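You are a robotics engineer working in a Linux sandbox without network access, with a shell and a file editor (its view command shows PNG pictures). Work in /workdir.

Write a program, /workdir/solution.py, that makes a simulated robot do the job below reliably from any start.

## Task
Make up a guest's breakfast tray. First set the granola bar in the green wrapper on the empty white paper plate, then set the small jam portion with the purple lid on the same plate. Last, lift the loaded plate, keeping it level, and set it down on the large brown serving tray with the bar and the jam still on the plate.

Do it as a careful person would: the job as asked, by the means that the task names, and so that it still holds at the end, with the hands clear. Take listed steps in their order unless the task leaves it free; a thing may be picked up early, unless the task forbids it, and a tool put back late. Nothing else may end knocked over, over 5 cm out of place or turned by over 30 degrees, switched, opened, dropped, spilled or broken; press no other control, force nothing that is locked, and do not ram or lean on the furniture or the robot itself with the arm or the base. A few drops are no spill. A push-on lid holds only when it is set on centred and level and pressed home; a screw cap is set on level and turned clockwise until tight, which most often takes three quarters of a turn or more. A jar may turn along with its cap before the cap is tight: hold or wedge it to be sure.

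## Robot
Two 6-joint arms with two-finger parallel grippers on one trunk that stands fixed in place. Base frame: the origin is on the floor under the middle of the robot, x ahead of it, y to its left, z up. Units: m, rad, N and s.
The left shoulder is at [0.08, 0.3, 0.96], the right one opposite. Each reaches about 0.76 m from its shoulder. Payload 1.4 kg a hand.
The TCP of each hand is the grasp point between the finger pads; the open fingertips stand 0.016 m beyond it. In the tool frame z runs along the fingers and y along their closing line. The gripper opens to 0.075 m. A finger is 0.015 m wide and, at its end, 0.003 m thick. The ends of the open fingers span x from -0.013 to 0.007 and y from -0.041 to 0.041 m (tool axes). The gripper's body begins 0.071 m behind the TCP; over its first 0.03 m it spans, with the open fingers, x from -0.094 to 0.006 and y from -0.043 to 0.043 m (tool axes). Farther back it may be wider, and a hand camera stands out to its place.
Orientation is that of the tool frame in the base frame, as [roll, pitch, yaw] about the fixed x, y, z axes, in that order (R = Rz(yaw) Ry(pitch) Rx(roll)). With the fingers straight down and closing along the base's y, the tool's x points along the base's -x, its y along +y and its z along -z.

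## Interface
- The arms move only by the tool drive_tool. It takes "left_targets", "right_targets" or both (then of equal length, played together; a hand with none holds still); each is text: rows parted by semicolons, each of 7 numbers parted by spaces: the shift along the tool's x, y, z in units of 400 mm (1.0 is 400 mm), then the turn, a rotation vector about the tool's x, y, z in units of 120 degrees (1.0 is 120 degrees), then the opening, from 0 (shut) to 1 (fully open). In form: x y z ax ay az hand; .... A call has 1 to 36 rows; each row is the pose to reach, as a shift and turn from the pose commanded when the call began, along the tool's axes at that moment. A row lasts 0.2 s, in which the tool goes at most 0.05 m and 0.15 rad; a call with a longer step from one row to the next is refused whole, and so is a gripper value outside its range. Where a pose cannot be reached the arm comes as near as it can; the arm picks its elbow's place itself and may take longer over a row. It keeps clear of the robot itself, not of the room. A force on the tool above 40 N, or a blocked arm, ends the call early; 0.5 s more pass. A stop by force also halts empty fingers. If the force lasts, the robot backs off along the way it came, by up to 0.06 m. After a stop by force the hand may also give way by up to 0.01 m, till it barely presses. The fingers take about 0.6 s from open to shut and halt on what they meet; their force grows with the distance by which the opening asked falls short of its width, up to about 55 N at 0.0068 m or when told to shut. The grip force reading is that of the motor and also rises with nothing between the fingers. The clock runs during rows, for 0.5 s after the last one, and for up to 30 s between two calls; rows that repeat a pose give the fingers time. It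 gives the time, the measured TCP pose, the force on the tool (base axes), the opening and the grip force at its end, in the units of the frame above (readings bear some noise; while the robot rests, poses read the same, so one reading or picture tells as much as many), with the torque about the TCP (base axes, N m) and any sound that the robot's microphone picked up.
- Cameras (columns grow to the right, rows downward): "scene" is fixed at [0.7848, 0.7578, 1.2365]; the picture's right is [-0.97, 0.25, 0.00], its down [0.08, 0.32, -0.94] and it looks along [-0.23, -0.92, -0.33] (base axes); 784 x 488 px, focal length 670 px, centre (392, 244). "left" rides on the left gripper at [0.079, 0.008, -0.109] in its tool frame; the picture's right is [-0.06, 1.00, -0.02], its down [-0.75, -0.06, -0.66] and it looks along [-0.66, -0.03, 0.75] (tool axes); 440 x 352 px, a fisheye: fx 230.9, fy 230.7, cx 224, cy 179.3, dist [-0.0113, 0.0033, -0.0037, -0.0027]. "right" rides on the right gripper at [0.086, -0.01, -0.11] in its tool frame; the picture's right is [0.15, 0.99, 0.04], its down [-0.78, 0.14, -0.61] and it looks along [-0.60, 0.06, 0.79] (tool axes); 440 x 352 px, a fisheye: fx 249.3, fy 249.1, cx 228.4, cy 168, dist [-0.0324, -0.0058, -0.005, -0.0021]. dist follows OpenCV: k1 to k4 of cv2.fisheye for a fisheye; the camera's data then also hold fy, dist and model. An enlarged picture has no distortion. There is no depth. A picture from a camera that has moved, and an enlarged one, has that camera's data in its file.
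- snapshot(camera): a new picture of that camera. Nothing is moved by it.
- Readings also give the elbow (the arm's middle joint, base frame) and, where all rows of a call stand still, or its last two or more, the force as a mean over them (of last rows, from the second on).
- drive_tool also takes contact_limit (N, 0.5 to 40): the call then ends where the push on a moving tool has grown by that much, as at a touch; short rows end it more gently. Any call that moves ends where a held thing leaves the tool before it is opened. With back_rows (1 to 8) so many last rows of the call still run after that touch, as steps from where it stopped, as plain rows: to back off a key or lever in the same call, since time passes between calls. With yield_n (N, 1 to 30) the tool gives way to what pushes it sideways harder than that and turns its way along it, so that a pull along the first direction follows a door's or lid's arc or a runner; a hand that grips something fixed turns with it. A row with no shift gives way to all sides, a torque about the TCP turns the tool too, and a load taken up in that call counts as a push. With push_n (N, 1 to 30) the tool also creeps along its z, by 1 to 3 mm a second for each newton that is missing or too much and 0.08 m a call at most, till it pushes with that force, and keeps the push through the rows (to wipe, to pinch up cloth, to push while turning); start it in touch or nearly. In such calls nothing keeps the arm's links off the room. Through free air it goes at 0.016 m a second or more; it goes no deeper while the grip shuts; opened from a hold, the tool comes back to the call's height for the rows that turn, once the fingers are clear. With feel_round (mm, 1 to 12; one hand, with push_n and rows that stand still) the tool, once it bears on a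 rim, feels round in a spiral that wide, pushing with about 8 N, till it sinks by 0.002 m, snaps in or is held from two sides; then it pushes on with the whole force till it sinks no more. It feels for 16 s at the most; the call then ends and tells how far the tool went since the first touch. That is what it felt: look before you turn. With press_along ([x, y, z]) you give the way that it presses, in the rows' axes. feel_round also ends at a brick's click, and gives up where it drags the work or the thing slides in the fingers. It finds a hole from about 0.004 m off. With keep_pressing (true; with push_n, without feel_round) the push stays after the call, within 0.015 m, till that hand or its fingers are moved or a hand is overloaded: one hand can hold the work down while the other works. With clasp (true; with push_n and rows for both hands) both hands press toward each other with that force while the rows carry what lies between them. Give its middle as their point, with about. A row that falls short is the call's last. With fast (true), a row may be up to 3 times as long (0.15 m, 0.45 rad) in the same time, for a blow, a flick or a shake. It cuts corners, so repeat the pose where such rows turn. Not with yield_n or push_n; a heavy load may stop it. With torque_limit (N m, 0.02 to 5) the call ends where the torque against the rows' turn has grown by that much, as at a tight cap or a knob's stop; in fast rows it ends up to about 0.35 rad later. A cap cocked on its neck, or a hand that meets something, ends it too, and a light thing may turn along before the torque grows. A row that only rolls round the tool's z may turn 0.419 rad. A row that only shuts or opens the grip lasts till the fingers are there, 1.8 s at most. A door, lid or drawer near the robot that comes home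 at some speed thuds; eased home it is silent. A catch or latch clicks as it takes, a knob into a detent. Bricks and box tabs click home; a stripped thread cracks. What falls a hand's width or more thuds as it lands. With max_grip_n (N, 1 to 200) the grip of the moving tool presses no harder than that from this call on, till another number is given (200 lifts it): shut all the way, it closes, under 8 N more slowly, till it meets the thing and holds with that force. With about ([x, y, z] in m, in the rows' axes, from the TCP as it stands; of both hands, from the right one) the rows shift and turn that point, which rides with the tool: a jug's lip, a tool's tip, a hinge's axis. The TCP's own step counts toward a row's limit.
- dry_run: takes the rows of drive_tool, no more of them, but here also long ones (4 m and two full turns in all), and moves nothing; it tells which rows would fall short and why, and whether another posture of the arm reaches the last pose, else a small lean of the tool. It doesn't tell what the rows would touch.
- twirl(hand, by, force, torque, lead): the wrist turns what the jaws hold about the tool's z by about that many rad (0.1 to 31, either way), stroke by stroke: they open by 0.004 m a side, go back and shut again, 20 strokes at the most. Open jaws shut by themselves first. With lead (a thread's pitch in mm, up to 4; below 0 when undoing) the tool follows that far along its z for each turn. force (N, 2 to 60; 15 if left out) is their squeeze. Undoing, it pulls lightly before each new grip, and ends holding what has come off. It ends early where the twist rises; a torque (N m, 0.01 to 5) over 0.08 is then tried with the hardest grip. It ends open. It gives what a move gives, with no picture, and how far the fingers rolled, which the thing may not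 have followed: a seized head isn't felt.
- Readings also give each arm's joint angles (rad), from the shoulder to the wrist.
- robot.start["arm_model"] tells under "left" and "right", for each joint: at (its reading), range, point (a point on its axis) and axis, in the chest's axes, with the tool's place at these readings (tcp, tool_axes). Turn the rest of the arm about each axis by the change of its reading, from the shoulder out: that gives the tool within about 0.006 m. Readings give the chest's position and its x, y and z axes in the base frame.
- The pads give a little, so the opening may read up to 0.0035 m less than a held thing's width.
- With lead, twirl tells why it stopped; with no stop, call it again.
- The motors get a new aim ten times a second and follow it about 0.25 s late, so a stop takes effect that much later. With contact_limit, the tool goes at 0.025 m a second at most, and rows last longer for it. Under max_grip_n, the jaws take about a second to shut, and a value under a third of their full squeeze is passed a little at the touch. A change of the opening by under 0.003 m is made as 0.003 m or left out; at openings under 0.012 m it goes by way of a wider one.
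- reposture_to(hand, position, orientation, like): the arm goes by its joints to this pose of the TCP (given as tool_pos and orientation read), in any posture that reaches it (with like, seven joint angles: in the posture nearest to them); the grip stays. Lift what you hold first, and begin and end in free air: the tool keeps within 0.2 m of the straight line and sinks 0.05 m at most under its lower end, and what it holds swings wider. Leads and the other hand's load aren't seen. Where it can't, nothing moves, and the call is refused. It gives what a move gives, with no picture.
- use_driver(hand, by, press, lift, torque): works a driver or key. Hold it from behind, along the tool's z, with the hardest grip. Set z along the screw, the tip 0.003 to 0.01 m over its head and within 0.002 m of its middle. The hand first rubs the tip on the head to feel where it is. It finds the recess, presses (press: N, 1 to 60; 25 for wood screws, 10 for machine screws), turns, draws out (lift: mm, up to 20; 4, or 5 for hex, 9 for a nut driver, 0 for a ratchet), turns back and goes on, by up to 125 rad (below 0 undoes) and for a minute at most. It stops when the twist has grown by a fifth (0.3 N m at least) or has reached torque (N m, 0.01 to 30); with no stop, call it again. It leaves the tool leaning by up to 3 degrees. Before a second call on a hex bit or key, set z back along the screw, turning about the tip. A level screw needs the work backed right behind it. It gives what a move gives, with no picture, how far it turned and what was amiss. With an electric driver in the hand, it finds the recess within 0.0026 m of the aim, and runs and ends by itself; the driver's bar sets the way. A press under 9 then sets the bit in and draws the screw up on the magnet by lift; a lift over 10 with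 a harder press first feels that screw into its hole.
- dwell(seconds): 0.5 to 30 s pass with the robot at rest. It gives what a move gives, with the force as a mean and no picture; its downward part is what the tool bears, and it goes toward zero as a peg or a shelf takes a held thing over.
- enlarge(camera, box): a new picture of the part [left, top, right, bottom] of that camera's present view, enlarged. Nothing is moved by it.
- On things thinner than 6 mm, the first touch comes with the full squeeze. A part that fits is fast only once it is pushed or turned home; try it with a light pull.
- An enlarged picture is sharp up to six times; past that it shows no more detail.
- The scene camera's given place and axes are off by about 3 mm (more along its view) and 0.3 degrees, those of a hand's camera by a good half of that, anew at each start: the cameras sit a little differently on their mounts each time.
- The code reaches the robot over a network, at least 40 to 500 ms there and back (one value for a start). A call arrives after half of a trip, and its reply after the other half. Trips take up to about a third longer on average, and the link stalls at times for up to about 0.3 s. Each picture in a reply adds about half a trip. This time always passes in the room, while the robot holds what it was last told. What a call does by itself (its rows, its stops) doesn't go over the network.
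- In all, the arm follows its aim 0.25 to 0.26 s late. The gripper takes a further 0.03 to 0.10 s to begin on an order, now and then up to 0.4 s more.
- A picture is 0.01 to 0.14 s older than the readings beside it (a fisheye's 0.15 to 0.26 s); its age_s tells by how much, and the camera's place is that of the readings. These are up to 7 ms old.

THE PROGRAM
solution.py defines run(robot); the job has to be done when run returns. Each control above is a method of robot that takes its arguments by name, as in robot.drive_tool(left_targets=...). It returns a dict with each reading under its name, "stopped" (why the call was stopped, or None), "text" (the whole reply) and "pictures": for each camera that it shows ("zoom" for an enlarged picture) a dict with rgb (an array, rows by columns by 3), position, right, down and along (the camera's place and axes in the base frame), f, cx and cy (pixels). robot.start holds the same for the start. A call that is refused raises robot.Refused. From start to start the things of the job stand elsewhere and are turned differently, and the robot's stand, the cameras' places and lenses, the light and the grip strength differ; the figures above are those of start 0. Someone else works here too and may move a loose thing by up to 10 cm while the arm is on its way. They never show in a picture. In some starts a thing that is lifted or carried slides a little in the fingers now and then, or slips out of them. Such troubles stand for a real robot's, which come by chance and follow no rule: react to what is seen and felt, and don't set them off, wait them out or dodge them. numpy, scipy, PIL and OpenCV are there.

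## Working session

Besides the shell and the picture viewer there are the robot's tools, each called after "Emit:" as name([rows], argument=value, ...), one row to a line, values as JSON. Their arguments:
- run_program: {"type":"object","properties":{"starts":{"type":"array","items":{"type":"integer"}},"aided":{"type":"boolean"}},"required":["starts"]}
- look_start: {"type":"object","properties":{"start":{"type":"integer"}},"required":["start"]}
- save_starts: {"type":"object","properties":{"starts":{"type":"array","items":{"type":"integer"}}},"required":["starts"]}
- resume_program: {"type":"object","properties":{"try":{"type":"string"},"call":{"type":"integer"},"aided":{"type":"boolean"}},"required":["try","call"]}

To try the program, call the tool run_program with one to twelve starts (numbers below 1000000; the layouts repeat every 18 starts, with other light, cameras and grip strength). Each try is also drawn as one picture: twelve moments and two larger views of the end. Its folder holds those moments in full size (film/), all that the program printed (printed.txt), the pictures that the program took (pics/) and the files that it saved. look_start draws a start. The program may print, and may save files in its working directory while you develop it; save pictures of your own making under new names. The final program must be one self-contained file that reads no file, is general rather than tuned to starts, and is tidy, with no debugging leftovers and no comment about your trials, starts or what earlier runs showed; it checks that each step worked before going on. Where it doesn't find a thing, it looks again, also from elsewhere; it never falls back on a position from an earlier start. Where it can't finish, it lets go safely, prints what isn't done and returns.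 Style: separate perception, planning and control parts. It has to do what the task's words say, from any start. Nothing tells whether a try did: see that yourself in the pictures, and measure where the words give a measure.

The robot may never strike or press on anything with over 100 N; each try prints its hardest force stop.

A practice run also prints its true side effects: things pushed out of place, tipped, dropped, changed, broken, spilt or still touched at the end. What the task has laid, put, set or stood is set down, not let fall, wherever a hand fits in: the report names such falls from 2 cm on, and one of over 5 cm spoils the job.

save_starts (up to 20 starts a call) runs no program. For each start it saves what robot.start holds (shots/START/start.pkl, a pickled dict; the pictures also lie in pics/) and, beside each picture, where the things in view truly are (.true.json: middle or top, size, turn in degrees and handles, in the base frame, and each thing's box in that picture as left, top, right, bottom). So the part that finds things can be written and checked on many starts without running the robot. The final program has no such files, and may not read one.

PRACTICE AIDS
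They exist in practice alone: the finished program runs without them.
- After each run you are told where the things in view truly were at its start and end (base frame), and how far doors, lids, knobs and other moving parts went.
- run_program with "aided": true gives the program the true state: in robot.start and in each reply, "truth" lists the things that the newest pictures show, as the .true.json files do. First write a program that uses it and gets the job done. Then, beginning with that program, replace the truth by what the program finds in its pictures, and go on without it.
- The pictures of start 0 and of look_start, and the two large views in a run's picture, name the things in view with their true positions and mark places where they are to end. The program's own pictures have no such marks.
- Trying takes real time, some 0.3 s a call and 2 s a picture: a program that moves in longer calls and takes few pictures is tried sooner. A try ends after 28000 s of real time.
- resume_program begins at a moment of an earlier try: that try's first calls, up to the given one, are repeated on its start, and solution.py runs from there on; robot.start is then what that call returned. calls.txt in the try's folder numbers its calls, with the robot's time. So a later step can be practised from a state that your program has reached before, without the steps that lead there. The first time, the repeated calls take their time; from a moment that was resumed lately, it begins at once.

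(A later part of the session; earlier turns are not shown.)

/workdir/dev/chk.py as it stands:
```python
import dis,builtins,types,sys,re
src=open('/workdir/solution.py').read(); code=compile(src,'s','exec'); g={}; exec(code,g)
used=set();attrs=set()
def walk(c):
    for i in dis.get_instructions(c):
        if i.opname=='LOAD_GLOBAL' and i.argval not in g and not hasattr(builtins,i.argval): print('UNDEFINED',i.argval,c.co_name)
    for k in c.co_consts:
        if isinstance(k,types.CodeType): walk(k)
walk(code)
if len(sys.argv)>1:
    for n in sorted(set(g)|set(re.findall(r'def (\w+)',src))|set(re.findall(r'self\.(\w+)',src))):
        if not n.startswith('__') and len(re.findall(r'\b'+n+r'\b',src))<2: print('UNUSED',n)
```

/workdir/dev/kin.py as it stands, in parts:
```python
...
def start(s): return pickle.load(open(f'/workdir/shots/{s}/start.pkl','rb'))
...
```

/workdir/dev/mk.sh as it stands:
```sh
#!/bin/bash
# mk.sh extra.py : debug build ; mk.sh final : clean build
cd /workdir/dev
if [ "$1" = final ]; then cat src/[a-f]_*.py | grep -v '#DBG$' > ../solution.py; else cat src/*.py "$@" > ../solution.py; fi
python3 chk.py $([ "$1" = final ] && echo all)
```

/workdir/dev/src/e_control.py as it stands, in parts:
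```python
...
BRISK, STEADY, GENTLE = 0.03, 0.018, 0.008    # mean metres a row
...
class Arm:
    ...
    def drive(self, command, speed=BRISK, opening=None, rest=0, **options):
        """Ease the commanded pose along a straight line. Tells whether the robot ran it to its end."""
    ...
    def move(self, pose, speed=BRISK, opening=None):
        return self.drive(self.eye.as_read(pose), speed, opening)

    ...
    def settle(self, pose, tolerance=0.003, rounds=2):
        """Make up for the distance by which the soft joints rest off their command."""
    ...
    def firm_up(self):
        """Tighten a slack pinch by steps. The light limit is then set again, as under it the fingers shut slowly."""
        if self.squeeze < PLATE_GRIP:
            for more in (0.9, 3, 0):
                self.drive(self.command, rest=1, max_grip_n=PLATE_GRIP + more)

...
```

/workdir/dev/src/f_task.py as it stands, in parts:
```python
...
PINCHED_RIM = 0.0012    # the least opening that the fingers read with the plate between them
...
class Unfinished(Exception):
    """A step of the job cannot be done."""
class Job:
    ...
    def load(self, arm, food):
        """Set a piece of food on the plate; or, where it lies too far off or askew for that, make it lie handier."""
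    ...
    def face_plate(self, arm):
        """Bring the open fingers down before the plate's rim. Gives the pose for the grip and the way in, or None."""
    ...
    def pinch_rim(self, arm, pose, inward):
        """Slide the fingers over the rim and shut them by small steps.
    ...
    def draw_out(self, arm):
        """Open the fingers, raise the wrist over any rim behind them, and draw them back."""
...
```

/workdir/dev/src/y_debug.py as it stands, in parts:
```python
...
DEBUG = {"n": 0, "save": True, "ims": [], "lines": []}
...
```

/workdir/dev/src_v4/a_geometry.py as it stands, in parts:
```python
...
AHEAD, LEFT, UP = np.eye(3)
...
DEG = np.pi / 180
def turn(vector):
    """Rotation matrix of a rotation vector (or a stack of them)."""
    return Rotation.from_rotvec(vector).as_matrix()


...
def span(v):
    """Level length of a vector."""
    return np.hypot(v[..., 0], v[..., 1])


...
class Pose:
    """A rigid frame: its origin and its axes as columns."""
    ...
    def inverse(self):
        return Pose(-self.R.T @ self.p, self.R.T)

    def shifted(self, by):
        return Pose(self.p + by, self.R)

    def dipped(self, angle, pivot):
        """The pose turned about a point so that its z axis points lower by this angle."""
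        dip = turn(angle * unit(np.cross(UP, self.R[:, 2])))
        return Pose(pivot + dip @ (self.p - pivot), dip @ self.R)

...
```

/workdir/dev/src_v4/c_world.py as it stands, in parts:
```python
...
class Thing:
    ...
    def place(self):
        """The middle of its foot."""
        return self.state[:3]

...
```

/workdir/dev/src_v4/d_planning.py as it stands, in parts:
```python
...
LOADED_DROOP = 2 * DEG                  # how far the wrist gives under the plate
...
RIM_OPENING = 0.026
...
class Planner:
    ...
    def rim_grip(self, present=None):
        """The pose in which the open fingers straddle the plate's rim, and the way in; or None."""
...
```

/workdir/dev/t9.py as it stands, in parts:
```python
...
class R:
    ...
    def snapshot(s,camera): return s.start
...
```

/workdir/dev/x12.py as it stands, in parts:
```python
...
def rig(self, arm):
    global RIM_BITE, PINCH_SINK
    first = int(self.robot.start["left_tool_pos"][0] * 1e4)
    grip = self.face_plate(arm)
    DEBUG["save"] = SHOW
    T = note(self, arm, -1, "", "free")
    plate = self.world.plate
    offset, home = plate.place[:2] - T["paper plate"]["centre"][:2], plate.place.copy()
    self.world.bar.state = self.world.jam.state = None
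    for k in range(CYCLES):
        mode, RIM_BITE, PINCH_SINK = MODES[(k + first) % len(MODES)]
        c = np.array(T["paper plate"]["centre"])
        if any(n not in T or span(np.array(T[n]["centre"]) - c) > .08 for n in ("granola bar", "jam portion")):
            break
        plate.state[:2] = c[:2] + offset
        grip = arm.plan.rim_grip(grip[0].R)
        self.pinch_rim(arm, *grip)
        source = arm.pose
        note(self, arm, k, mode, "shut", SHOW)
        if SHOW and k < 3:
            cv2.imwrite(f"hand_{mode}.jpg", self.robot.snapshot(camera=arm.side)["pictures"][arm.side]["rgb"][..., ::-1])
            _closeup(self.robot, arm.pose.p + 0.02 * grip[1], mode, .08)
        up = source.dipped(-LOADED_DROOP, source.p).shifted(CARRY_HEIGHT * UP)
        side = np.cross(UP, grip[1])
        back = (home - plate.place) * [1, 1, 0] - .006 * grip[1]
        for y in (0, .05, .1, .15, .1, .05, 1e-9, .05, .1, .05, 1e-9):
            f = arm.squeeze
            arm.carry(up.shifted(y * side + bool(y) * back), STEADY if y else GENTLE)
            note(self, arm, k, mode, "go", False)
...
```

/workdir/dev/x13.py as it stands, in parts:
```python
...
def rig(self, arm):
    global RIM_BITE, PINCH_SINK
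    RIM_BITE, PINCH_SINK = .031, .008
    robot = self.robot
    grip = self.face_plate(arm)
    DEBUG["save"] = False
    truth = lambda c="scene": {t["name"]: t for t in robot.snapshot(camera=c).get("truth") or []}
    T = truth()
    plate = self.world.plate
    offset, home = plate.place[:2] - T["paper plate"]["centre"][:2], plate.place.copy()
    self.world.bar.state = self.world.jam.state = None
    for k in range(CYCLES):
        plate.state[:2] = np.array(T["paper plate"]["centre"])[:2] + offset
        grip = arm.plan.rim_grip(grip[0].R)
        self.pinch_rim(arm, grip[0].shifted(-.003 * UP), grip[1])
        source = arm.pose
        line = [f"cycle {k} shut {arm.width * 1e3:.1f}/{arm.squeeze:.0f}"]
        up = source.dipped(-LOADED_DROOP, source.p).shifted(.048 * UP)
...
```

```bash
cd /workdir/dev && cat > x14.py <<'E'


LOG = []
# name, bite, lower, sink, height, limit
MODES = [("b20", .020, 0, .005, .033, 7), ("b30", .030, .003, .006, .033, 7), ("b30high", .030, .003, .006, .07, 7), ("b30open", .030, .003, .006, .033, None)]
CYCLES = 32


def closeup(*a, **k):
    pass


def note(job, arm, k, mode, tag, look=True):
    r = job.robot.snapshot(camera="scene") if look else {}
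    LOG.append(dict(k=k, mode=mode, tag=tag, p=arm.reading.p, R=arm.reading.R, w=arm.width, f=arm.squeeze,
                    truth={t["name"]: t for t in r.get("truth") or []}))
    if tag == "free":
        pickle.dump(LOG, open("log.pkl", "wb"))
    return LOG[-1]["truth"]


def rig(self, arm):
    global RIM_BITE
    rnd = np.random.default_rng(int(self.robot.start["left_tool_pos"][0] * 1e4))
    order = np.concatenate([rnd.permutation(len(MODES)) for _ in range(CYCLES)])
    grip = self.face_plate(arm)
    DEBUG["save"] = False
    T = note(self, arm, -1, "", "free")
    plate = self.world.plate
    offset, home = plate.place[:2] - T["paper plate"]["centre"][:2], plate.place.copy()
    self.world.bar.state = self.world.jam.state = None
    for k in range(CYCLES):
        mode, RIM_BITE, lower, sink, height, limit = MODES[order[k]]
        c = np.array(T["paper plate"]["centre"])
        if any(n not in T or span(np.array(T[n]["centre"]) - c) > .085 for n in ("granola bar", "jam portion")):
            break
        plate.state[:2] = c[:2] + offset
        grip = arm.plan.rim_grip(grip[0].R)
        Z_ = turn(rnd.uniform(-8, 8) * DEG * UP)
        pose, inward = Pose(plate.place + Z_ @ (grip[0].p - plate.place) - lower * UP, Z_ @ grip[0].R), Z_ @ grip[1]
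        arm.move(pose.shifted((lower + 0.002) * UP - (RIM_BITE + .008) * inward), GENTLE, RIM_OPENING)
        arm.settle(pose.shifted((lower + 0.001) * UP - (RIM_BITE + .006) * inward), 0.002)
        arm.drive(arm.command.shifted(pose.p - arm.pose.p - 0.003 * UP), GENTLE)
        for opening in (0.018, 0.011, 0.007, 0.0035) if limit else (0.018, 0.0114, 0.0082, 0.005, 0.0018):
            too_high = arm.pose.p[2] - (pose.p[2] - sink)
            arm.drive(arm.command.shifted(-0.6 * too_high * UP), GENTLE, opening, max_grip_n=limit or 200)
        if limit:
            arm.grip(0, limit)
            arm.firm_up()
        source = arm.pose
        note(self, arm, k, mode, "shut")
        up = source.dipped(-LOADED_DROOP, source.p).shifted((height + .014) * UP)
        side = np.cross(UP, inward)
        back = (home - plate.place) * [1, 1, 0] - .006 * inward
        for y in (0, .06, .12, .06, 1e-9):
            f = arm.squeeze
            arm.move(up.shifted(y * side + bool(y) * back), STEADY if y else GENTLE * (height + .014) / .047)
            note(self, arm, k, mode, "go", False)
            if not arm.width > PINCHED_RIM:
                break
            if limit and arm.squeeze < .65 * f:
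                arm.firm_up()
        note(self, arm, k, mode, "end")
        arm.move(source.shifted(back - 0.001 * UP), GENTLE)
        self.draw_out(arm)
        T = note(self, arm, k, mode, "free")
    raise Unfinished("rig")


Job.serve = rig
E
cat > an14.py <<'E'
import pickle,sys,numpy as np
from collections import defaultdict
S=defaultdict(list)
def food(T):
    P=T['paper plate'];c=np.array(P['centre']);y=np.radians(P['yaw'])
    R=np.array([[np.cos(y),np.sin(y)],[-np.sin(y),np.cos(y)]])
    return (np.array([R@(np.array(T[k]['centre'])-c)[:2] if k in T else [.5]*2 for k in('granola bar','jam portion')]),
            np.array([T[k]['tilt'] if k in T else 0 for k in('granola bar','jam portion')]))
def change(A,B):
    (a,ta),(b,tb)=food(A['truth']),food(B['truth'])
    return np.linalg.norm(b-a,axis=1).max()*1e3,''.join(n for n,x in zip('BJ',np.abs(tb-ta)>50) if x)+'X'*int(np.linalg.norm(b,axis=1).max()>.09)
for d in sys.argv[1:]:
    if d[0]=='-': continue
    try: L=pickle.load(open(d+'/log.pkl','rb'))
    except Exception as e: print(d,e); continue
    before=L[0]
    for k in range(L[-1]['k']+1):
        C=[e for e in L if e['k']==k];tags={e['tag']:e for e in C}
        if 'free' not in tags: break
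        dist=[np.linalg.norm((np.array(tags[t]['truth']['paper plate']['centre'])-tags[t]['p'])[:2])*1e3 for t in('shut','end')]
        tilt=[tags[t]['truth']['paper plate']['tilt'] for t in('shut','end')]
        h0,f0=change(before,tags['shut']);h1,f1=change(tags['shut'],tags['end']);h2,f2=change(tags['end'],tags['free'])
        W=np.array([[e['w']*1e3,e['f']] for e in C if e['tag'] in('shut','go')])
        event=np.ptp(W[:,0])>.45 or np.ptp(W[:,1])>2.5 or h1>6 or dist[1]-dist[0]>4
        S[C[0]['mode']].append(dict(event=event,h0=h0,h1=h1,h2=h2,f0=f0,f1=f1,f2=f2,t0=tilt[0],t=tilt[1],d=dist[0],w=W[0,0]))
        if '-a' in sys.argv or (max(h0,h1,h2)>20 or f0 or f1 or f2) and '-q' not in sys.argv:
            print(d.split('start')[-1],k,C[0]['mode'],f"d{dist[0]:.0f}>{dist[1]:.0f} t{tilt[0]}>{tilt[1]} hop {h0:.0f}{f0}/{h1:.0f}{f1}/{h2:.0f}{f2}",' '.join(f"{w:.1f}/{f:.0f}" for w,f in W))
        before=tags['free']
for m,v in sorted(S.items()):
    g=lambda k,vv=v:np.array([x[k] for x in vv]);ev=[x for x in v if x['event']]
    print(m,'cycles',len(v),'events',len(ev),'d',np.percentile(g('d'),[5,50,95]).round(),'shut tilt',np.percentile(g('t0'),[50,95,100]),'end tilt',np.percentile(g('t'),[50,75,90,100]),'n>=9:',(g('t')>=9).sum())
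    for n,k in(('shut',0),('carry',1),('down',2)):
        print('   ',n,'hops',sorted(int(x) for x in g(f'h{k}') if x>8),'flips',[x for x in map(str,g(f'f{k}')) if x])
E
./mk.sh x14.py && python3 -c "import sys; sys.path.insert(0,'..'); import solution; print('ok')"
```

```text
ok
```

Emit:
run_program(starts=[128,129,130,216,38,43,40,28,137,140,149,123], aided=true)

```text
start 128: the program ran to its end; ended at 516 s after 369 calls; force stops 0; side effects: top jam on the floor; picture: runs/079_start128/film.png
truly, at the start (base frame, m): granola bar middle [0.642, 0.194, 0.868], turned 125.0 degrees; paper plate middle [0.635, -0.051, 0.869], turned 11.0 degrees; jam portion middle [0.672, 0.099, 0.867], turned -32.0 degrees; serving tray middle [0.739, -0.441, 0.869], turned -92.0 degrees
truly, at the end (base frame, m): granola bar middle [0.597, -0.058, 0.874], turned 110.0 degrees; paper plate middle [0.633, -0.048, 0.869], turned -2.0 degrees; jam portion middle [0.244, -0.098, 0.002], turned -130.0 degrees; serving tray middle [0.739, -0.441, 0.869], turned -92.0 degrees
truly, parts that move: crockery cupboard door turns from 0 (shut) to 100 (open) degrees: 0 at the start, 0 to 0 on the way, 0 at the end
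Stopped: rig.
Not done, or not seen to be: the plate on the tray.

start 129: the program ran to its end; ended at 1139 s after 729 calls; force stops 0; side effects: top jam tipped; picture: runs/079_start129/film.png
truly, at the start (base frame, m): granola bar middle [0.631, 0.41, 0.877], turned 173.0 degrees; paper plate middle [0.595, 0.055, 0.878], turned 12.0 degrees; jam portion middle [0.621, 0.313, 0.877], turned -135.0 degrees; serving tray middle [0.638, -0.36, 0.878], turned 94.0 degrees; upper cutlery drawer middle [0.72, -0.456, 0.659], slid to 0.0 (shut 0.0, open 0.42)
truly, at the end (base frame, m): granola bar middle [0.626, 0.076, 0.883], turned -164.0 degrees; paper plate middle [0.604, 0.069, 0.878], turned 31.0 degrees; jam portion middle [0.734, 0.122, 0.877], turned 57.0 degrees; serving tray middle [0.638, -0.36, 0.878], turned 94.0 degrees
truly, parts that move: upper cutlery drawer slides from 0 (shut) to 420 (open) mm: 0 at the start, 0 to 0 on the way, 0 at the end; crockery cupboard door turns from 0 (shut) to 100 (open) degrees: 16.4 at the start, 16.4 to 16.4 on the way, 16.4 at the end
Stopped: rig.
Not done, or not seen to be: the plate on the tray.

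start 130: the program ran to its end; ended at 567 s after 363 calls; force stops 0; side effects: top jam tipped; bar tipped; top jam on the floor; picture: runs/079_start130/film.png
truly, at the start (base frame, m): granola bar middle [0.668, 0.303, 0.878], turned -13.0 degrees; paper plate middle [0.589, 0.036, 0.878], turned -13.0 degrees; jam portion middle [0.661, 0.185, 0.877], turned -47.0 degrees; serving tray middle [0.734, -0.331, 0.879], turned 79.0 degrees; upper cutlery drawer middle [0.713, -0.497, 0.66], slid to 0.0 (shut 0.0, open 0.42); crockery cupboard door middle [0.558, 0.23, 0.486], turned to 0.0 degrees (shut 0.0, open 100.0); plastic cup middle [0.834, 0.386, 0.913], turned 88.0 degrees
truly, at the end (base frame, m): granola bar middle [0.582, 0.058, 0.883], turned -154.0 degrees; paper plate middle [0.59, 0.034, 0.878], turned -4.0 degrees; jam portion middle [0.405, 1.012, 0.012], turned 16.0 degrees; serving tray middle [0.734, -0.331, 0.879], turned 79.0 degrees; plastic cup middle [0.834, 0.386, 0.913], turned 88.0 degrees
truly, parts that move: upper cutlery drawer slides from 0 (shut) to 420 (open) mm: 0 at the start, 0 to 0 on the way, 0 at the end; crockery cupboard door turns from 0 (shut) to 100 (open) degrees: 0 at the start, 0 to 0 on the way, 0 at the end
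Stopped: rig.
Not done, or not seen to be: the plate on the tray.

start 216: the program ran to its end; ended at 264 s after 142 calls; force stops 0; side effects: none; picture: runs/079_start216/film.png
truly, at the start (base frame, m): granola bar middle [0.638, 0.21, 0.872], turned -77.0 degrees; paper plate middle [0.537, 0.028, 0.873], turned -17.0 degrees; jam portion middle [0.503, 0.225, 0.871], turned -74.0 degrees; serving tray middle [0.705, -0.324, 0.873], turned -102.0 degrees; plastic cup middle [0.748, 0.445, 0.911], turned 29.0 degrees; upper cutlery drawer middle [0.679, -0.481, 0.654], slid to 0.0 (shut 0.0, open 0.42); crockery cupboard door middle [0.487, 0.238, 0.48], turned to 0.0 degrees (shut 0.0, open 100.0)
truly, at the end (base frame, m): granola bar middle [0.654, 0.135, 0.872], turned -46.0 degrees; paper plate middle [0.536, 0.03, 0.873], turned -17.0 degrees; jam portion middle [0.579, 0.006, 0.876], turned -147.0 degrees; serving tray middle [0.705, -0.324, 0.873], turned -102.0 degrees; plastic cup middle [0.748, 0.445, 0.911], turned 29.0 degrees
truly, parts that move: upper cutlery drawer slides from 0 (shut) to 420 (open) mm: 0 at the start, 0 to 0 on the way, 0 at the end; crockery cupboard door turns from 0 (shut) to 100 (open) degrees: 0 at the start, 0 to 0 on the way, 0 at the end
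Stopped: rig.
Not done, or not seen to be: the plate on the tray.

start 38: the program ran to its end; ended at 864 s after 508 calls; force stops 0; side effects: bar tipped; picture: runs/079_start38/film.png
truly, at the start (base frame, m): granola bar middle [0.642, 0.194, 0.868], turned 125.0 degrees; paper plate middle [0.635, -0.051, 0.869], turned 11.0 degrees; jam portion middle [0.672, 0.099, 0.867], turned -32.0 degrees; serving tray middle [0.739, -0.441, 0.869], turned -92.0 degrees
truly, at the end (base frame, m): granola bar middle [0.905, 0.145, 0.868], turned 68.0 degrees; paper plate middle [0.642, -0.051, 0.869], turned -3.0 degrees; jam portion middle [0.68, -0.039, 0.873], turned -18.0 degrees; serving tray middle [0.739, -0.441, 0.869], turned -92.0 degrees
truly, parts that move: crockery cupboard door turns from 0 (shut) to 100 (open) degrees: 0 at the start, 0 to 0 on the way, 0 at the end
Stopped: rig.
Not done, or not seen to be: the plate on the tray.

start 43: the program ran to its end; ended at 863 s after 612 calls; force stops 0; side effects: top jam tipped; top jam was dropped, not set down; picture: runs/079_start43/film.png
truly, at the start (base frame, m): granola bar middle [0.59, 0.297, 0.867], turned 114.0 degrees; paper plate middle [0.625, 0.01, 0.868], turned 100.0 degrees; jam portion middle [0.633, 0.18, 0.866], turned -114.0 degrees; serving tray middle [0.73, -0.358, 0.868], turned 90.0 degrees; upper cutlery drawer middle [0.72, -0.507, 0.649], slid to 0.0 (shut 0.0, open 0.42)
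truly, at the end (base frame, m): granola bar middle [0.594, -0.013, 0.875], turned 117.0 degrees; paper plate middle [0.63, 0.012, 0.868], turned 96.0 degrees; jam portion middle [0.202, 0.054, 0.053], turned 155.0 degrees; serving tray middle [0.73, -0.358, 0.868], turned 90.0 degrees; plastic cup middle [0.819, 0.412, 0.904], turned 28.0 degrees
truly, parts that move: upper cutlery drawer slides from 0 (shut) to 420 (open) mm: 0 at the start, 0 to 0 on the way, 0 at the end; crockery cupboard door turns from 0 (shut) to 100 (open) degrees: 14.7 at the start, 14.7 to 14.7 on the way, 14.7 at the end
Stopped: rig.
Not done, or not seen to be: the plate on the tray.

start 40: the program ran to its end; ended at 1147 s after 751 calls; force stops 0; side effects: none; picture: runs/079_start40/film.png
truly, at the start (base frame, m): granola bar middle [0.668, 0.303, 0.878], turned -13.0 degrees; paper plate middle [0.589, 0.036, 0.878], turned -13.0 degrees; jam portion middle [0.661, 0.185, 0.877], turned -47.0 degrees; serving tray middle [0.734, -0.331, 0.879], turned 79.0 degrees; upper cutlery drawer middle [0.713, -0.497, 0.66], slid to 0.0 (shut 0.0, open 0.42); crockery cupboard door middle [0.558, 0.23, 0.486], turned to 0.0 degrees (shut 0.0, open 100.0); plastic cup middle [0.834, 0.386, 0.913], turned 88.0 degrees
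truly, at the end (base frame, m): granola bar middle [0.578, 0.05, 0.883], turned 15.0 degrees; paper plate middle [0.582, 0.035, 0.878], turned -1.0 degrees; jam portion middle [0.622, 0.099, 0.888], turned -75.0 degrees; serving tray middle [0.734, -0.331, 0.879], turned 79.0 degrees; plastic cup middle [0.834, 0.386, 0.913], turned 88.0 degrees
truly, parts that move: upper cutlery drawer slides from 0 (shut) to 420 (open) mm: 0 at the start, 0 to 0 on the way, 0 at the end; crockery cupboard door turns from 0 (shut) to 100 (open) degrees: 0 at the start, 0 to 0 on the way, 0 at the end
Stopped: rig.
Not done, or not seen to be: the plate on the tray.

start 28: the program ran to its end; ended at 1078 s after 723 calls; force stops 0; side effects: top jam tipped; picture: runs/079_start28/film.png
truly, at the start (base frame, m): granola bar middle [0.523, 0.32, 0.869], turned 95.0 degrees; paper plate middle [0.532, 0.009, 0.87], turned 1.0 degrees; jam portion middle [0.524, 0.189, 0.868], turned -114.0 degrees; serving tray middle [0.692, -0.327, 0.87], turned 78.0 degrees; upper cutlery drawer middle [0.671, -0.501, 0.652], slid to 0.0 (shut 0.0, open 0.42)
truly, at the end (base frame, m): granola bar middle [0.546, 0.049, 0.876], turned -16.0 degrees; paper plate middle [0.534, 0.006, 0.87], turned 1.0 degrees; jam portion middle [0.518, 0.008, 0.874], turned -43.0 degrees; serving tray middle [0.692, -0.327, 0.87], turned 78.0 degrees; plastic cup middle [0.762, 0.443, 0.906], turned 40.0 degrees
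truly, parts that move: upper cutlery drawer slides from 0 (shut) to 420 (open) mm: 0 at the start, 0 to 0 on the way, 0 at the end; crockery cupboard door turns from 0 (shut) to 100 (open) degrees: 0 at the start, 0 to 0 on the way, 0 at the end
Stopped: rig.
Not done, or not seen to be: the plate on the tray.

start 137: the program ran to its end; ended at 342 s after 225 calls; force stops 0; side effects: bar tipped; picture: runs/079_start137/film.png
truly, at the start (base frame, m): granola bar middle [0.653, 0.269, 0.883], turned 35.0 degrees; paper plate middle [0.597, -0.031, 0.883], turned 172.0 degrees; jam portion middle [0.581, 0.127, 0.881], turned -84.0 degrees; serving tray middle [0.699, -0.378, 0.884], turned -79.0 degrees; upper cutlery drawer middle [0.698, -0.538, 0.665], slid to 0.0 (shut 0.0, open 0.42); crockery cupboard door middle [0.562, 0.192, 0.49], turned to 0.0 degrees (shut 0.0, open 100.0)
truly, at the end (base frame, m): granola bar middle [0.655, 0.211, 0.892], turned 162.0 degrees; paper plate middle [0.603, -0.032, 0.883], turned 173.0 degrees; jam portion middle [0.552, 0.001, 0.889], turned -155.0 degrees; serving tray middle [0.699, -0.378, 0.884], turned -79.0 degrees; plastic cup middle [0.892, 0.356, 0.92], turned 71.0 degrees
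truly, parts that move: upper cutlery drawer slides from 0 (shut) to 420 (open) mm: 0 at the start, 0 to 0 on the way, 0 at the end; crockery cupboard door turns from 0 (shut) to 100 (open) degrees: 0 at the start, 0 to 0 on the way, 0 at the end
Stopped: rig.
Not done, or not seen to be: the plate on the tray.

start 140: the program ran to its end; ended at 360 s after 241 calls; force stops 0; side effects: bar tipped; picture: runs/079_start140/film.png
truly, at the start (base frame, m): granola bar middle [0.6, 0.286, 0.876], turned -178.0 degrees; paper plate middle [0.583, -0.004, 0.876], turned -106.0 degrees; jam portion middle [0.568, 0.206, 0.874], turned -121.0 degrees; serving tray middle [0.725, -0.353, 0.877], turned -104.0 degrees; upper cutlery drawer middle [0.671, -0.489, 0.658], slid to 0.0 (shut 0.0, open 0.42); crockery cupboard door middle [0.545, 0.243, 0.483], turned to 0.0 degrees (shut 0.0, open 100.0)
truly, at the end (base frame, m): granola bar middle [0.636, 0.212, 0.876], turned 36.0 degrees; paper plate middle [0.581, -0.007, 0.876], turned -107.0 degrees; jam portion middle [0.55, -0.019, 0.88], turned -113.0 degrees; serving tray middle [0.725, -0.353, 0.877], turned -104.0 degrees; plastic cup middle [0.833, 0.486, 0.915], turned 37.0 degrees
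truly, parts that move: upper cutlery drawer slides from 0 (shut) to 420 (open) mm: 0 at the start, 0 to 0 on the way, 0 at the end; crockery cupboard door turns from 0 (shut) to 100 (open) degrees: 0 at the start, 0 to 0 on the way, 0 at the end
Stopped: rig.
Not done, or not seen to be: the plate on the tray.

start 149: the program ran to its end; ended at 611 s after 435 calls; force stops 0; side effects: none; picture: runs/079_start149/film.png
truly, at the start (base frame, m): granola bar middle [0.661, 0.325, 0.866], turned 39.0 degrees; paper plate middle [0.596, -0.014, 0.866], turned -13.0 degrees; jam portion middle [0.75, 0.144, 0.865], turned 117.0 degrees; serving tray middle [0.635, -0.419, 0.867], turned 12.0 degrees
truly, at the end (base frame, m): granola bar middle [0.562, 0.039, 0.879], turned -23.0 degrees; paper plate middle [0.606, -0.016, 0.866], turned -9.0 degrees; jam portion middle [0.843, 0.179, 0.865], turned -119.0 degrees; serving tray middle [0.635, -0.419, 0.867], turned 12.0 degrees; plastic cup middle [0.882, 0.336, 0.902], turned 52.0 degrees
truly, parts that move: crockery cupboard door turns from 0 (shut) to 100 (open) degrees: 16.6 at the start, 16.6 to 16.6 on the way, 16.6 at the end
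Stopped: rig.
Not done, or not seen to be: the plate on the tray.

start 123: the program ran to its end; ended at 1078 s after 718 calls; force stops 0; side effects: top jam tipped; bar tipped; picture: runs/079_start123/film.png
truly, at the start (base frame, m): granola bar middle [0.624, 0.203, 0.878], turned -142.0 degrees; paper plate middle [0.621, 0.02, 0.878], turned 12.0 degrees; jam portion middle [0.724, 0.186, 0.876], turned 83.0 degrees; serving tray middle [0.729, -0.314, 0.879], turned -81.0 degrees; upper cutlery drawer middle [0.666, -0.495, 0.66], slid to 0.0498 (shut 0.0, open 0.42); plastic fork tray middle [0.755, -0.357, 0.636], turned -93.0 degrees
truly, at the end (base frame, m): granola bar middle [0.623, 0.04, 0.883], turned 92.0 degrees; paper plate middle [0.623, 0.019, 0.878], turned 57.0 degrees; jam portion middle [0.656, 0.064, 0.883], turned -178.0 degrees; serving tray middle [0.729, -0.314, 0.879], turned -81.0 degrees
truly, parts that move: upper cutlery drawer slides from 0 (shut) to 420 (open) mm: 49.8 at the start, 49.8 to 49.8 on the way, 49.8 at the end; crockery cupboard door turns from 0 (shut) to 100 (open) degrees: 0 at the start, 0 to 0 on the way, 0 at the end
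Stopped: rig.
Not done, or not seen to be: the plate on the tray.
```

```bash
cd /workdir/dev && cp final_v1.py ../solution.py; python3 an14.py ../runs/079_*
```

```text
123 2 b30 d84>102 t0>1 hop 1/55BJ/1 18.4/8 1.8/48 2.1/7 2.1/7 2.1/7 2.1/7
123 3 b30high d97>119 t0>0 hop 3/38J/1 22.5/6 7.4/0 0.0/0
123 6 b30open d89>89 t4>5 hop 29/1/10 2.1/19 2.1/19 2.1/19 2.1/19 2.1/19 2.1/19
123 7 b30 d92>97 t2>5 hop 14/58J/1 3.0/8 3.0/7 3.0/7 7.4/4 3.0/6 3.0/6
123 9 b30 d93>101 t1>3 hop 3/27J/1 2.3/7 1.6/38 2.1/8 2.1/8 2.1/8 2.1/8
123 10 b30high d92>100 t0>21 hop 0/33/5 3.0/8 0.5/50
123 11 b20 d96>95 t4>6 hop 24/0/13 2.3/8 2.3/9 2.3/9 2.3/9 2.3/9 2.3/9
123 12 b20 d101>110 t3>15 hop 9/66/3 2.5/8 2.3/9 3.0/6 3.0/6 2.8/5 2.8/5
123 14 b30high d87>116 t1>0 hop 5/29/0 3.5/8 3.5/8 3.7/8 0.0/2
123 20 b30high d89>90 t3>5 hop 30X/1X/10 2.3/7 2.3/9 2.3/8 2.3/8 2.3/8 2.3/8
128 3 b30high d90>108 t0>0 hop 1/38/47 3.0/9 0.4/0
128 4 b30high d94>95 t13>2 hop 51J/9/2 7.4/9 1.9/34 1.9/35 1.9/35 1.9/34 1.9/35
128 8 b30high d93>97 t1>1 hop 47/1/1 2.2/9 2.2/9 2.2/9 2.2/9 2.2/9 2.2/9
128 12 b30high d94>99 t15>2 hop 340JX/16X/4X 7.0/10 1.9/9 2.2/8 2.2/9 2.2/9 2.2/8
129 0 b30open d103>101 t4>2 hop 25/1/1 3.6/5 2.9/7 2.9/8 2.9/8 2.9/8 2.9/8
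129 16 b30 d94>102 t2>3 hop 1/41J/16 2.1/10 2.1/9 2.1/9 1.8/30 1.6/30 1.6/29
129 21 b30 d95>105 t3>4 hop 3/19J/3 2.1/8 2.1/8 1.8/8 2.1/9 2.1/9 2.1/9
129 28 b20 d104>109 t3>16 hop 4/52BJX/15 2.1/9 2.1/9 2.1/8 3.1/7 2.6/5 2.6/5
129 29 b30high d95>102 t0>22 hop 2/38BX/31X 2.1/9 1.6/6 0.5/56
130 10 b30 d92>91 t3>5 hop 27/1/1 2.2/8 2.2/8 2.2/8 2.2/8 2.2/8 2.2/8
130 13 b30open d94>97 t2>5 hop 5/948BJX/1X 2.7/6 2.7/6 2.7/6 1.9/51 1.9/51 1.9/51
137 5 b30 d98>103 t1>4 hop 2/37J/2 2.2/8 2.2/7 6.5/4 2.0/11 2.0/10 2.0/11
137 6 b30high d97>105 t0>3 hop 95J/259BJX/4X 2.2/8 2.2/8 2.2/8 2.2/8 2.0/8 2.0/8
140 0 b30 d105>104 t2>1 hop 41/1/2 2.1/9 2.1/9 2.1/9 2.1/9 2.1/10 2.1/9
140 7 b30open d99>100 t2>3 hop 4/210BX/2X 3.6/14 3.4/13 3.4/13 3.2/12 3.2/13 3.2/12
149 0 b30open d94>96 t2>3 hop 3/19J/4 3.2/9 3.2/9 4.2/4 3.2/9 3.2/8 3.2/8
149 13 b30 d94>99 t2>5 hop 6/15BJ/4 2.1/10 2.1/10 1.8/33 1.8/32 1.8/32 1.8/33
149 16 b30high d94>101 t2>6 hop 1/247BX/8X 2.1/9 2.1/14 2.1/9 2.1/10 2.1/9 2.1/9
216 1 b20 d106>109 t2>7 hop 5/130X/4X 2.7/10 2.7/10 1.8/34 3.0/4 2.2/7 2.2/7
28 29 b20 d105>106 t0>11 hop 3/29J/21 2.1/8 2.1/8 1.4/39 2.8/11 2.8/10 2.8/10
38 8 b30high d96>98 t1>3 hop 1/34/1 3.6/7 3.3/9 3.3/8 3.3/8 3.3/9 3.3/9
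38 12 b20 d106>104 t0>12 hop 2/25/1 2.0/9 2.3/11 3.0/10 3.0/4 2.3/7 2.3/6
38 19 b30high d97>104 t1>4 hop 3/278BX/4X 2.0/9 2.0/10 2.0/9 1.7/54 2.0/10 2.0/9
40 22 b30open d94>97 t1>0 hop 1/16J/1 9.7/0 2.3/6 2.3/6 2.3/5 2.3/5 2.3/6
40 26 b20 d103>101 t3>14 hop 2/33J/5 2.0/8 2.2/8 4.0/5 3.4/8 3.1/6 3.1/6
40 29 b30high d95>94 t4>5 hop 22/1/3 2.2/8 2.2/8 2.2/8 2.2/8 2.2/8 2.2/8
43 2 b30 d112>111 t2>2 hop 38/0/1 2.0/10 2.0/10 2.0/10 2.0/9 2.0/9 2.0/9
43 4 b30high d114>112 t0>7 hop 24/2/2 1.9/9 1.9/10 1.9/9 1.9/10 1.9/10 1.9/10
43 6 b30 d110>111 t1>2 hop 9/11J/1 2.0/9 1.4/57 1.9/10 1.9/9 1.9/10 1.9/10
43 7 b30open d125>129 t4>0 hop 33/27/0 1.2/0 1.0/0
43 9 b30high d109>108 t1>27 hop 8/88/9 2.0/9 2.0/9 0.2/29
43 13 b30open d100>101 t2>4 hop 9/18BJ/1 3.2/10 3.2/12 3.2/11 3.2/12 2.7/9 2.7/8
43 14 b30high d110>113 t20>9 hop 74BJ/5/3 4.8/8 0.9/57
43 17 b30open d110>109 t0>1 hop 14J/2/2 10.0/2 2.0/7 2.0/7 2.0/8 2.0/7 2.0/8
43 20 b30 d113>112 t0>2 hop 13J/1/1 2.0/10 1.9/9 1.9/9 1.9/9 1.9/9 1.9/9
43 21 b30high d100>110 t1>4 hop 10/104BJ/7 3.1/10 2.0/19 1.9/19 1.9/19 1.9/20 1.9/19
43 26 b30open d110>110 t2>1 hop 484X/1X/7X 2.0/5 2.0/6 2.0/6 2.0/5 2.0/5 2.0/6
b20 cycles 60 events 16 d [ 97. 103. 109.] shut tilt [1.   3.05 4.  ] end tilt [ 3.  9. 13. 16.] n>=9: 16
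    shut hops [8, 8, 8, 9, 12, 14, 16, 17, 24] flips []
    carry hops [25, 29, 33, 52, 66, 130] flips ['BJX', 'X', 'J', 'J']
    down hops [9, 13, 14, 20] flips ['X']
b30 cycles 56 events 19 d [ 90.  95. 111.] shut tilt [1. 3. 4.] end tilt [2.  4.  4.5 6. ] n>=9: 0
    shut hops [9, 9, 9, 10, 10, 11, 12, 12, 13, 13, 14, 27, 37, 41] flips ['J']
    carry hops [11, 15, 19, 27, 36, 40, 54, 57] flips ['BJ', 'J', 'J', 'J', 'J', 'J', 'BJ', 'J']
    down hops [15] flips []
b30high cycles 61 events 20 d [ 89.  95. 101.] shut tilt [ 1.  4. 20.] end tilt [ 2.  4.  6. 27.] n>=9: 4
    shut hops [8, 8, 8, 10, 10, 13, 14, 22, 24, 30, 46, 51, 73, 95, 340] flips ['X', 'J', 'JX', 'J', 'BJ']
    carry hops [9, 13, 16, 29, 32, 34, 37, 37, 37, 88, 103, 247, 258, 277] flips ['J', 'X', 'X', 'BX', 'BJX', 'BX', 'BX', 'BJ']
    down hops [9, 9, 10, 13, 31, 47] flips ['X', 'X', 'X', 'X', 'X']
b30open cycles 57 events 19 d [ 88.  95. 107.] shut tilt [2. 4. 4.] end tilt [ 2.  4.  5. 12.] n>=9: 3
    shut hops [8, 8, 8, 14, 14, 14, 17, 25, 29, 32, 483] flips ['J', 'X']
    carry hops [9, 11, 14, 15, 17, 18, 26, 210, 948] flips ['BJX', 'BX', 'J', 'J', 'BJ', 'X']
    down hops [9] flips ['X', 'X', 'X']
```

```bash
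cd /workdir/dev && cat ed.py && cat > x15.py <<'E'


LOG = []
CYCLES = 14


def closeup(*a, **k):
    pass


def rig(self, arm):
    rnd = np.random.default_rng(1 + int(self.robot.start["left_tool_pos"][0] * 1e4))
    grip = self.face_plate(arm)
    DEBUG["save"] = False
    truth = lambda r: {t["name"]: t for t in r.get("truth") or []}
    T = truth(self.robot.snapshot(camera="scene"))
    plate = self.world.plate
    offset, home = plate.place[:2] - T["paper plate"]["centre"][:2], plate.place.copy()
    self.world.bar.state = self.world.jam.state = None
    for k in range(CYCLES):
        c = np.array(T["paper plate"]["centre"])
        if any(n not in T or span(np.array(T[n]["centre"]) - c) > .085 for n in ("granola bar", "jam portion")):
            break
        plate.state[:2] = c[:2] + offset
        grip = arm.plan.rim_grip(grip[0].R)
        self.pinch_rim(arm, *grip)
        source, inward = arm.pose, grip[1]
        held = arm.pose.inverse() @ plate.pose
        up = source.dipped(-LOADED_DROOP, source.p).shifted(.047 * UP)
        side = np.cross(UP, inward)
        back = (home - plate.place) * [1, 1, 0] - .006 * inward
        W = [(arm.width, arm.squeeze)]
        for y in (0, .06, .12, .06, 1e-9):
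            f = arm.squeeze
            arm.move(up.shifted(y * side + bool(y) * back), STEADY if y else GENTLE)
            W.append((arm.width, arm.squeeze))
            if not arm.width > PINCHED_RIM:
                break
            if arm.squeeze < .65 * f:
                arm.firm_up()
        r = self.robot.snapshot(camera=arm.side)
        LOG.append(dict(pic=r["pictures"][arm.side], truth=truth(r), hand=(arm.reading.p, arm.reading.R), held=(held.p, held.R),
                        error=arm.eye.error.copy(), W=W, width=arm.width, counter=self.world.counter))
        pickle.dump(LOG, open("log.pkl", "wb"))
        arm.move(source.shifted(back - 0.001 * UP), GENTLE)
        self.draw_out(arm)
        T = truth(self.robot.snapshot(camera="scene"))
    raise Unfinished("rig")


Job.serve = rig
E
./mk.sh x15.py && python3 -c "import sys; sys.path.insert(0,'..'); import solution; print('ok')"
```

```text
def sub(path, old, new, count=1):
    path='/workdir/dev/src/'+path
    s=open(path).read(); assert old in s, (path, old); open(path,'w').write(s.replace(old,new,count))
def between(path, a, b, new):
    path='/workdir/dev/src/'+path
    s=open(path).read(); i=s.index(a); j=s.index(b,i) if b else len(s); open(path,'w').write(s[:i]+new+s[j:])
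ok
```

Emit:
run_program(starts=[128,216,38,40,28,137,140,130], aided=true)

```text
start 128: the program ran to its end; ended at 529 s after 376 calls; force stops 0; side effects: none; picture: runs/080_start128/film.png
truly, at the start (base frame, m): granola bar middle [0.642, 0.194, 0.868], turned 125.0 degrees; paper plate middle [0.635, -0.051, 0.869], turned 11.0 degrees; jam portion middle [0.672, 0.099, 0.867], turned -32.0 degrees; serving tray middle [0.739, -0.441, 0.869], turned -92.0 degrees
truly, at the end (base frame, m): granola bar middle [0.618, -0.014, 0.874], turned -161.0 degrees; paper plate middle [0.629, -0.05, 0.869], turned 24.0 degrees; jam portion middle [0.61, -0.055, 0.881], turned 19.0 degrees; serving tray middle [0.739, -0.441, 0.869], turned -92.0 degrees
truly, parts that move: crockery cupboard door turns from 0 (shut) to 100 (open) degrees: 0 at the start, 0 to 0 on the way, 0 at the end
Stopped: rig.
Not done, or not seen to be: the plate on the tray.

start 216: the program ran to its end; ended at 690 s after 377 calls; force stops 0; side effects: top jam tipped; bar tipped; picture: runs/080_start216/film.png
truly, at the start (base frame, m): granola bar middle [0.638, 0.21, 0.872], turned -77.0 degrees; paper plate middle [0.537, 0.028, 0.873], turned -17.0 degrees; jam portion middle [0.503, 0.225, 0.871], turned -74.0 degrees; serving tray middle [0.705, -0.324, 0.873], turned -102.0 degrees; plastic cup middle [0.748, 0.445, 0.911], turned 29.0 degrees; upper cutlery drawer middle [0.679, -0.481, 0.654], slid to 0.0 (shut 0.0, open 0.42); crockery cupboard door middle [0.487, 0.238, 0.48], turned to 0.0 degrees (shut 0.0, open 100.0)
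truly, at the end (base frame, m): granola bar middle [0.548, 0.042, 0.887], turned 26.0 degrees; paper plate middle [0.531, 0.028, 0.873], turned -6.0 degrees; jam portion middle [0.585, 0.09, 0.883], turned 120.0 degrees; serving tray middle [0.705, -0.324, 0.873], turned -102.0 degrees; plastic cup middle [0.748, 0.445, 0.911], turned 29.0 degrees
truly, parts that move: upper cutlery drawer slides from 0 (shut) to 420 (open) mm: 0 at the start, 0 to 0 on the way, 0 at the end; crockery cupboard door turns from 0 (shut) to 100 (open) degrees: 0 at the start, 0 to 0 on the way, 0 at the end
Stopped: rig.
Not done, or not seen to be: the plate on the tray.

start 38: the program ran to its end; ended at 602 s after 358 calls; force stops 0; side effects: none; picture: runs/080_start38/film.png
truly, at the start (base frame, m): granola bar middle [0.642, 0.194, 0.868], turned 125.0 degrees; paper plate middle [0.635, -0.051, 0.869], turned 11.0 degrees; jam portion middle [0.672, 0.099, 0.867], turned -32.0 degrees; serving tray middle [0.739, -0.441, 0.869], turned -92.0 degrees
truly, at the end (base frame, m): granola bar middle [0.632, -0.04, 0.874], turned 141.0 degrees; paper plate middle [0.628, -0.05, 0.869], turned 1.0 degrees; jam portion middle [0.675, -0.019, 0.874], turned -98.0 degrees; serving tray middle [0.739, -0.441, 0.869], turned -92.0 degrees
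truly, parts that move: crockery cupboard door turns from 0 (shut) to 100 (open) degrees: 0 at the start, 0 to 0 on the way, 0 at the end
Stopped: rig.
Not done, or not seen to be: the plate on the tray.

start 40: the program ran to its end; ended at 578 s after 379 calls; force stops 0; side effects: none; picture: runs/080_start40/film.png
truly, at the start (base frame, m): granola bar middle [0.668, 0.303, 0.878], turned -13.0 degrees; paper plate middle [0.589, 0.036, 0.878], turned -13.0 degrees; jam portion middle [0.661, 0.185, 0.877], turned -47.0 degrees; serving tray middle [0.734, -0.331, 0.879], turned 79.0 degrees; upper cutlery drawer middle [0.713, -0.497, 0.66], slid to 0.0 (shut 0.0, open 0.42); crockery cupboard door middle [0.558, 0.23, 0.486], turned to 0.0 degrees (shut 0.0, open 100.0); plastic cup middle [0.834, 0.386, 0.913], turned 88.0 degrees
truly, at the end (base frame, m): granola bar middle [0.57, 0.047, 0.883], turned 12.0 degrees; paper plate middle [0.582, 0.033, 0.878], turned -3.0 degrees; jam portion middle [0.576, 0.087, 0.882], turned -73.0 degrees; serving tray middle [0.734, -0.331, 0.879], turned 79.0 degrees; plastic cup middle [0.834, 0.386, 0.913], turned 88.0 degrees
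truly, parts that move: upper cutlery drawer slides from 0 (shut) to 420 (open) mm: 0 at the start, 0 to 0 on the way, 0 at the end; crockery cupboard door turns from 0 (shut) to 100 (open) degrees: 0 at the start, 0 to 0 on the way, 0 at the end
Stopped: rig.
Not done, or not seen to be: the plate on the tray.

start 28: the program ran to its end; ended at 526 s after 350 calls; force stops 0; side effects: none; picture: runs/080_start28/film.png
truly, at the start (base frame, m): granola bar middle [0.523, 0.32, 0.869], turned 95.0 degrees; paper plate middle [0.532, 0.009, 0.87], turned 1.0 degrees; jam portion middle [0.524, 0.189, 0.868], turned -114.0 degrees; serving tray middle [0.692, -0.327, 0.87], turned 78.0 degrees; upper cutlery drawer middle [0.671, -0.501, 0.652], slid to 0.0 (shut 0.0, open 0.42)
truly, at the end (base frame, m): granola bar middle [0.522, -0.003, 0.875], turned 164.0 degrees; paper plate middle [0.526, 0.008, 0.87], turned 7.0 degrees; jam portion middle [0.532, 0.045, 0.874], turned -142.0 degrees; serving tray middle [0.692, -0.327, 0.87], turned 78.0 degrees; plastic cup middle [0.762, 0.443, 0.906], turned 40.0 degrees
truly, parts that move: upper cutlery drawer slides from 0 (shut) to 420 (open) mm: 0 at the start, 0 to 0 on the way, 0 at the end; crockery cupboard door turns from 0 (shut) to 100 (open) degrees: 0 at the start, 0 to 0 on the way, 0 at the end
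Stopped: rig.
Not done, or not seen to be: the plate on the tray.

start 137: the program ran to its end; ended at 521 s after 343 calls; force stops 0; side effects: none; picture: runs/080_start137/film.png
truly, at the start (base frame, m): granola bar middle [0.653, 0.269, 0.883], turned 35.0 degrees; paper plate middle [0.597, -0.031, 0.883], turned 172.0 degrees; jam portion middle [0.581, 0.127, 0.881], turned -84.0 degrees; serving tray middle [0.699, -0.378, 0.884], turned -79.0 degrees; upper cutlery drawer middle [0.698, -0.538, 0.665], slid to 0.0 (shut 0.0, open 0.42); crockery cupboard door middle [0.562, 0.192, 0.49], turned to 0.0 degrees (shut 0.0, open 100.0)
truly, at the end (base frame, m): granola bar middle [0.58, -0.055, 0.888], turned -15.0 degrees; paper plate middle [0.595, -0.029, 0.883], turned 180.0 degrees; jam portion middle [0.587, 0.001, 0.887], turned -98.0 degrees; serving tray middle [0.699, -0.378, 0.884], turned -79.0 degrees; plastic cup middle [0.892, 0.356, 0.92], turned 71.0 degrees
truly, parts that move: upper cutlery drawer slides from 0 (shut) to 420 (open) mm: 0 at the start, 0 to 0 on the way, 0 at the end; crockery cupboard door turns from 0 (shut) to 100 (open) degrees: 0 at the start, 0 to 0 on the way, 0 at the end
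Stopped: rig.
Not done, or not seen to be: the plate on the tray.

start 140: the program ran to its end; ended at 531 s after 353 calls; force stops 0; side effects: top jam tipped; bar tipped; picture: runs/080_start140/film.png
truly, at the start (base frame, m): granola bar middle [0.6, 0.286, 0.876], turned -178.0 degrees; paper plate middle [0.583, -0.004, 0.876], turned -106.0 degrees; jam portion middle [0.568, 0.206, 0.874], turned -121.0 degrees; serving tray middle [0.725, -0.353, 0.877], turned -104.0 degrees; upper cutlery drawer middle [0.671, -0.489, 0.658], slid to 0.0 (shut 0.0, open 0.42); crockery cupboard door middle [0.545, 0.243, 0.483], turned to 0.0 degrees (shut 0.0, open 100.0)
truly, at the end (base frame, m): granola bar middle [0.565, 0.029, 0.885], turned 6.0 degrees; paper plate middle [0.584, -0.019, 0.876], turned -101.0 degrees; jam portion middle [0.566, -0.008, 0.895], turned -88.0 degrees; serving tray middle [0.725, -0.353, 0.877], turned -104.0 degrees; plastic cup middle [0.833, 0.486, 0.915], turned 37.0 degrees
truly, parts that move: upper cutlery drawer slides from 0 (shut) to 420 (open) mm: 0 at the start, 0 to 0 on the way, 0 at the end; crockery cupboard door turns from 0 (shut) to 100 (open) degrees: 0 at the start, 0 to 0 on the way, 0 at the end
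Stopped: rig.
Not done, or not seen to be: the plate on the tray.

start 130: the program ran to its end; ended at 551 s after 350 calls; force stops 0; side effects: none; picture: runs/080_start130/film.png
truly, at the start (base frame, m): granola bar middle [0.668, 0.303, 0.878], turned -13.0 degrees; paper plate middle [0.589, 0.036, 0.878], turned -13.0 degrees; jam portion middle [0.661, 0.185, 0.877], turned -47.0 degrees; serving tray middle [0.734, -0.331, 0.879], turned 79.0 degrees; upper cutlery drawer middle [0.713, -0.497, 0.66], slid to 0.0 (shut 0.0, open 0.42); crockery cupboard door middle [0.558, 0.23, 0.486], turned to 0.0 degrees (shut 0.0, open 100.0); plastic cup middle [0.834, 0.386, 0.913], turned 88.0 degrees
truly, at the end (base frame, m): granola bar middle [0.586, 0.031, 0.883], turned 6.0 degrees; paper plate middle [0.587, 0.034, 0.878], turned 1.0 degrees; jam portion middle [0.59, 0.073, 0.882], turned -65.0 degrees; serving tray middle [0.734, -0.331, 0.879], turned 79.0 degrees; plastic cup middle [0.834, 0.386, 0.913], turned 88.0 degrees
truly, parts that move: upper cutlery drawer slides from 0 (shut) to 420 (open) mm: 0 at the start, 0 to 0 on the way, 0 at the end; crockery cupboard door turns from 0 (shut) to 100 (open) degrees: 0 at the start, 0 to 0 on the way, 0 at the end
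Stopped: rig.
Not done, or not seen to be: the plate on the tray.
```

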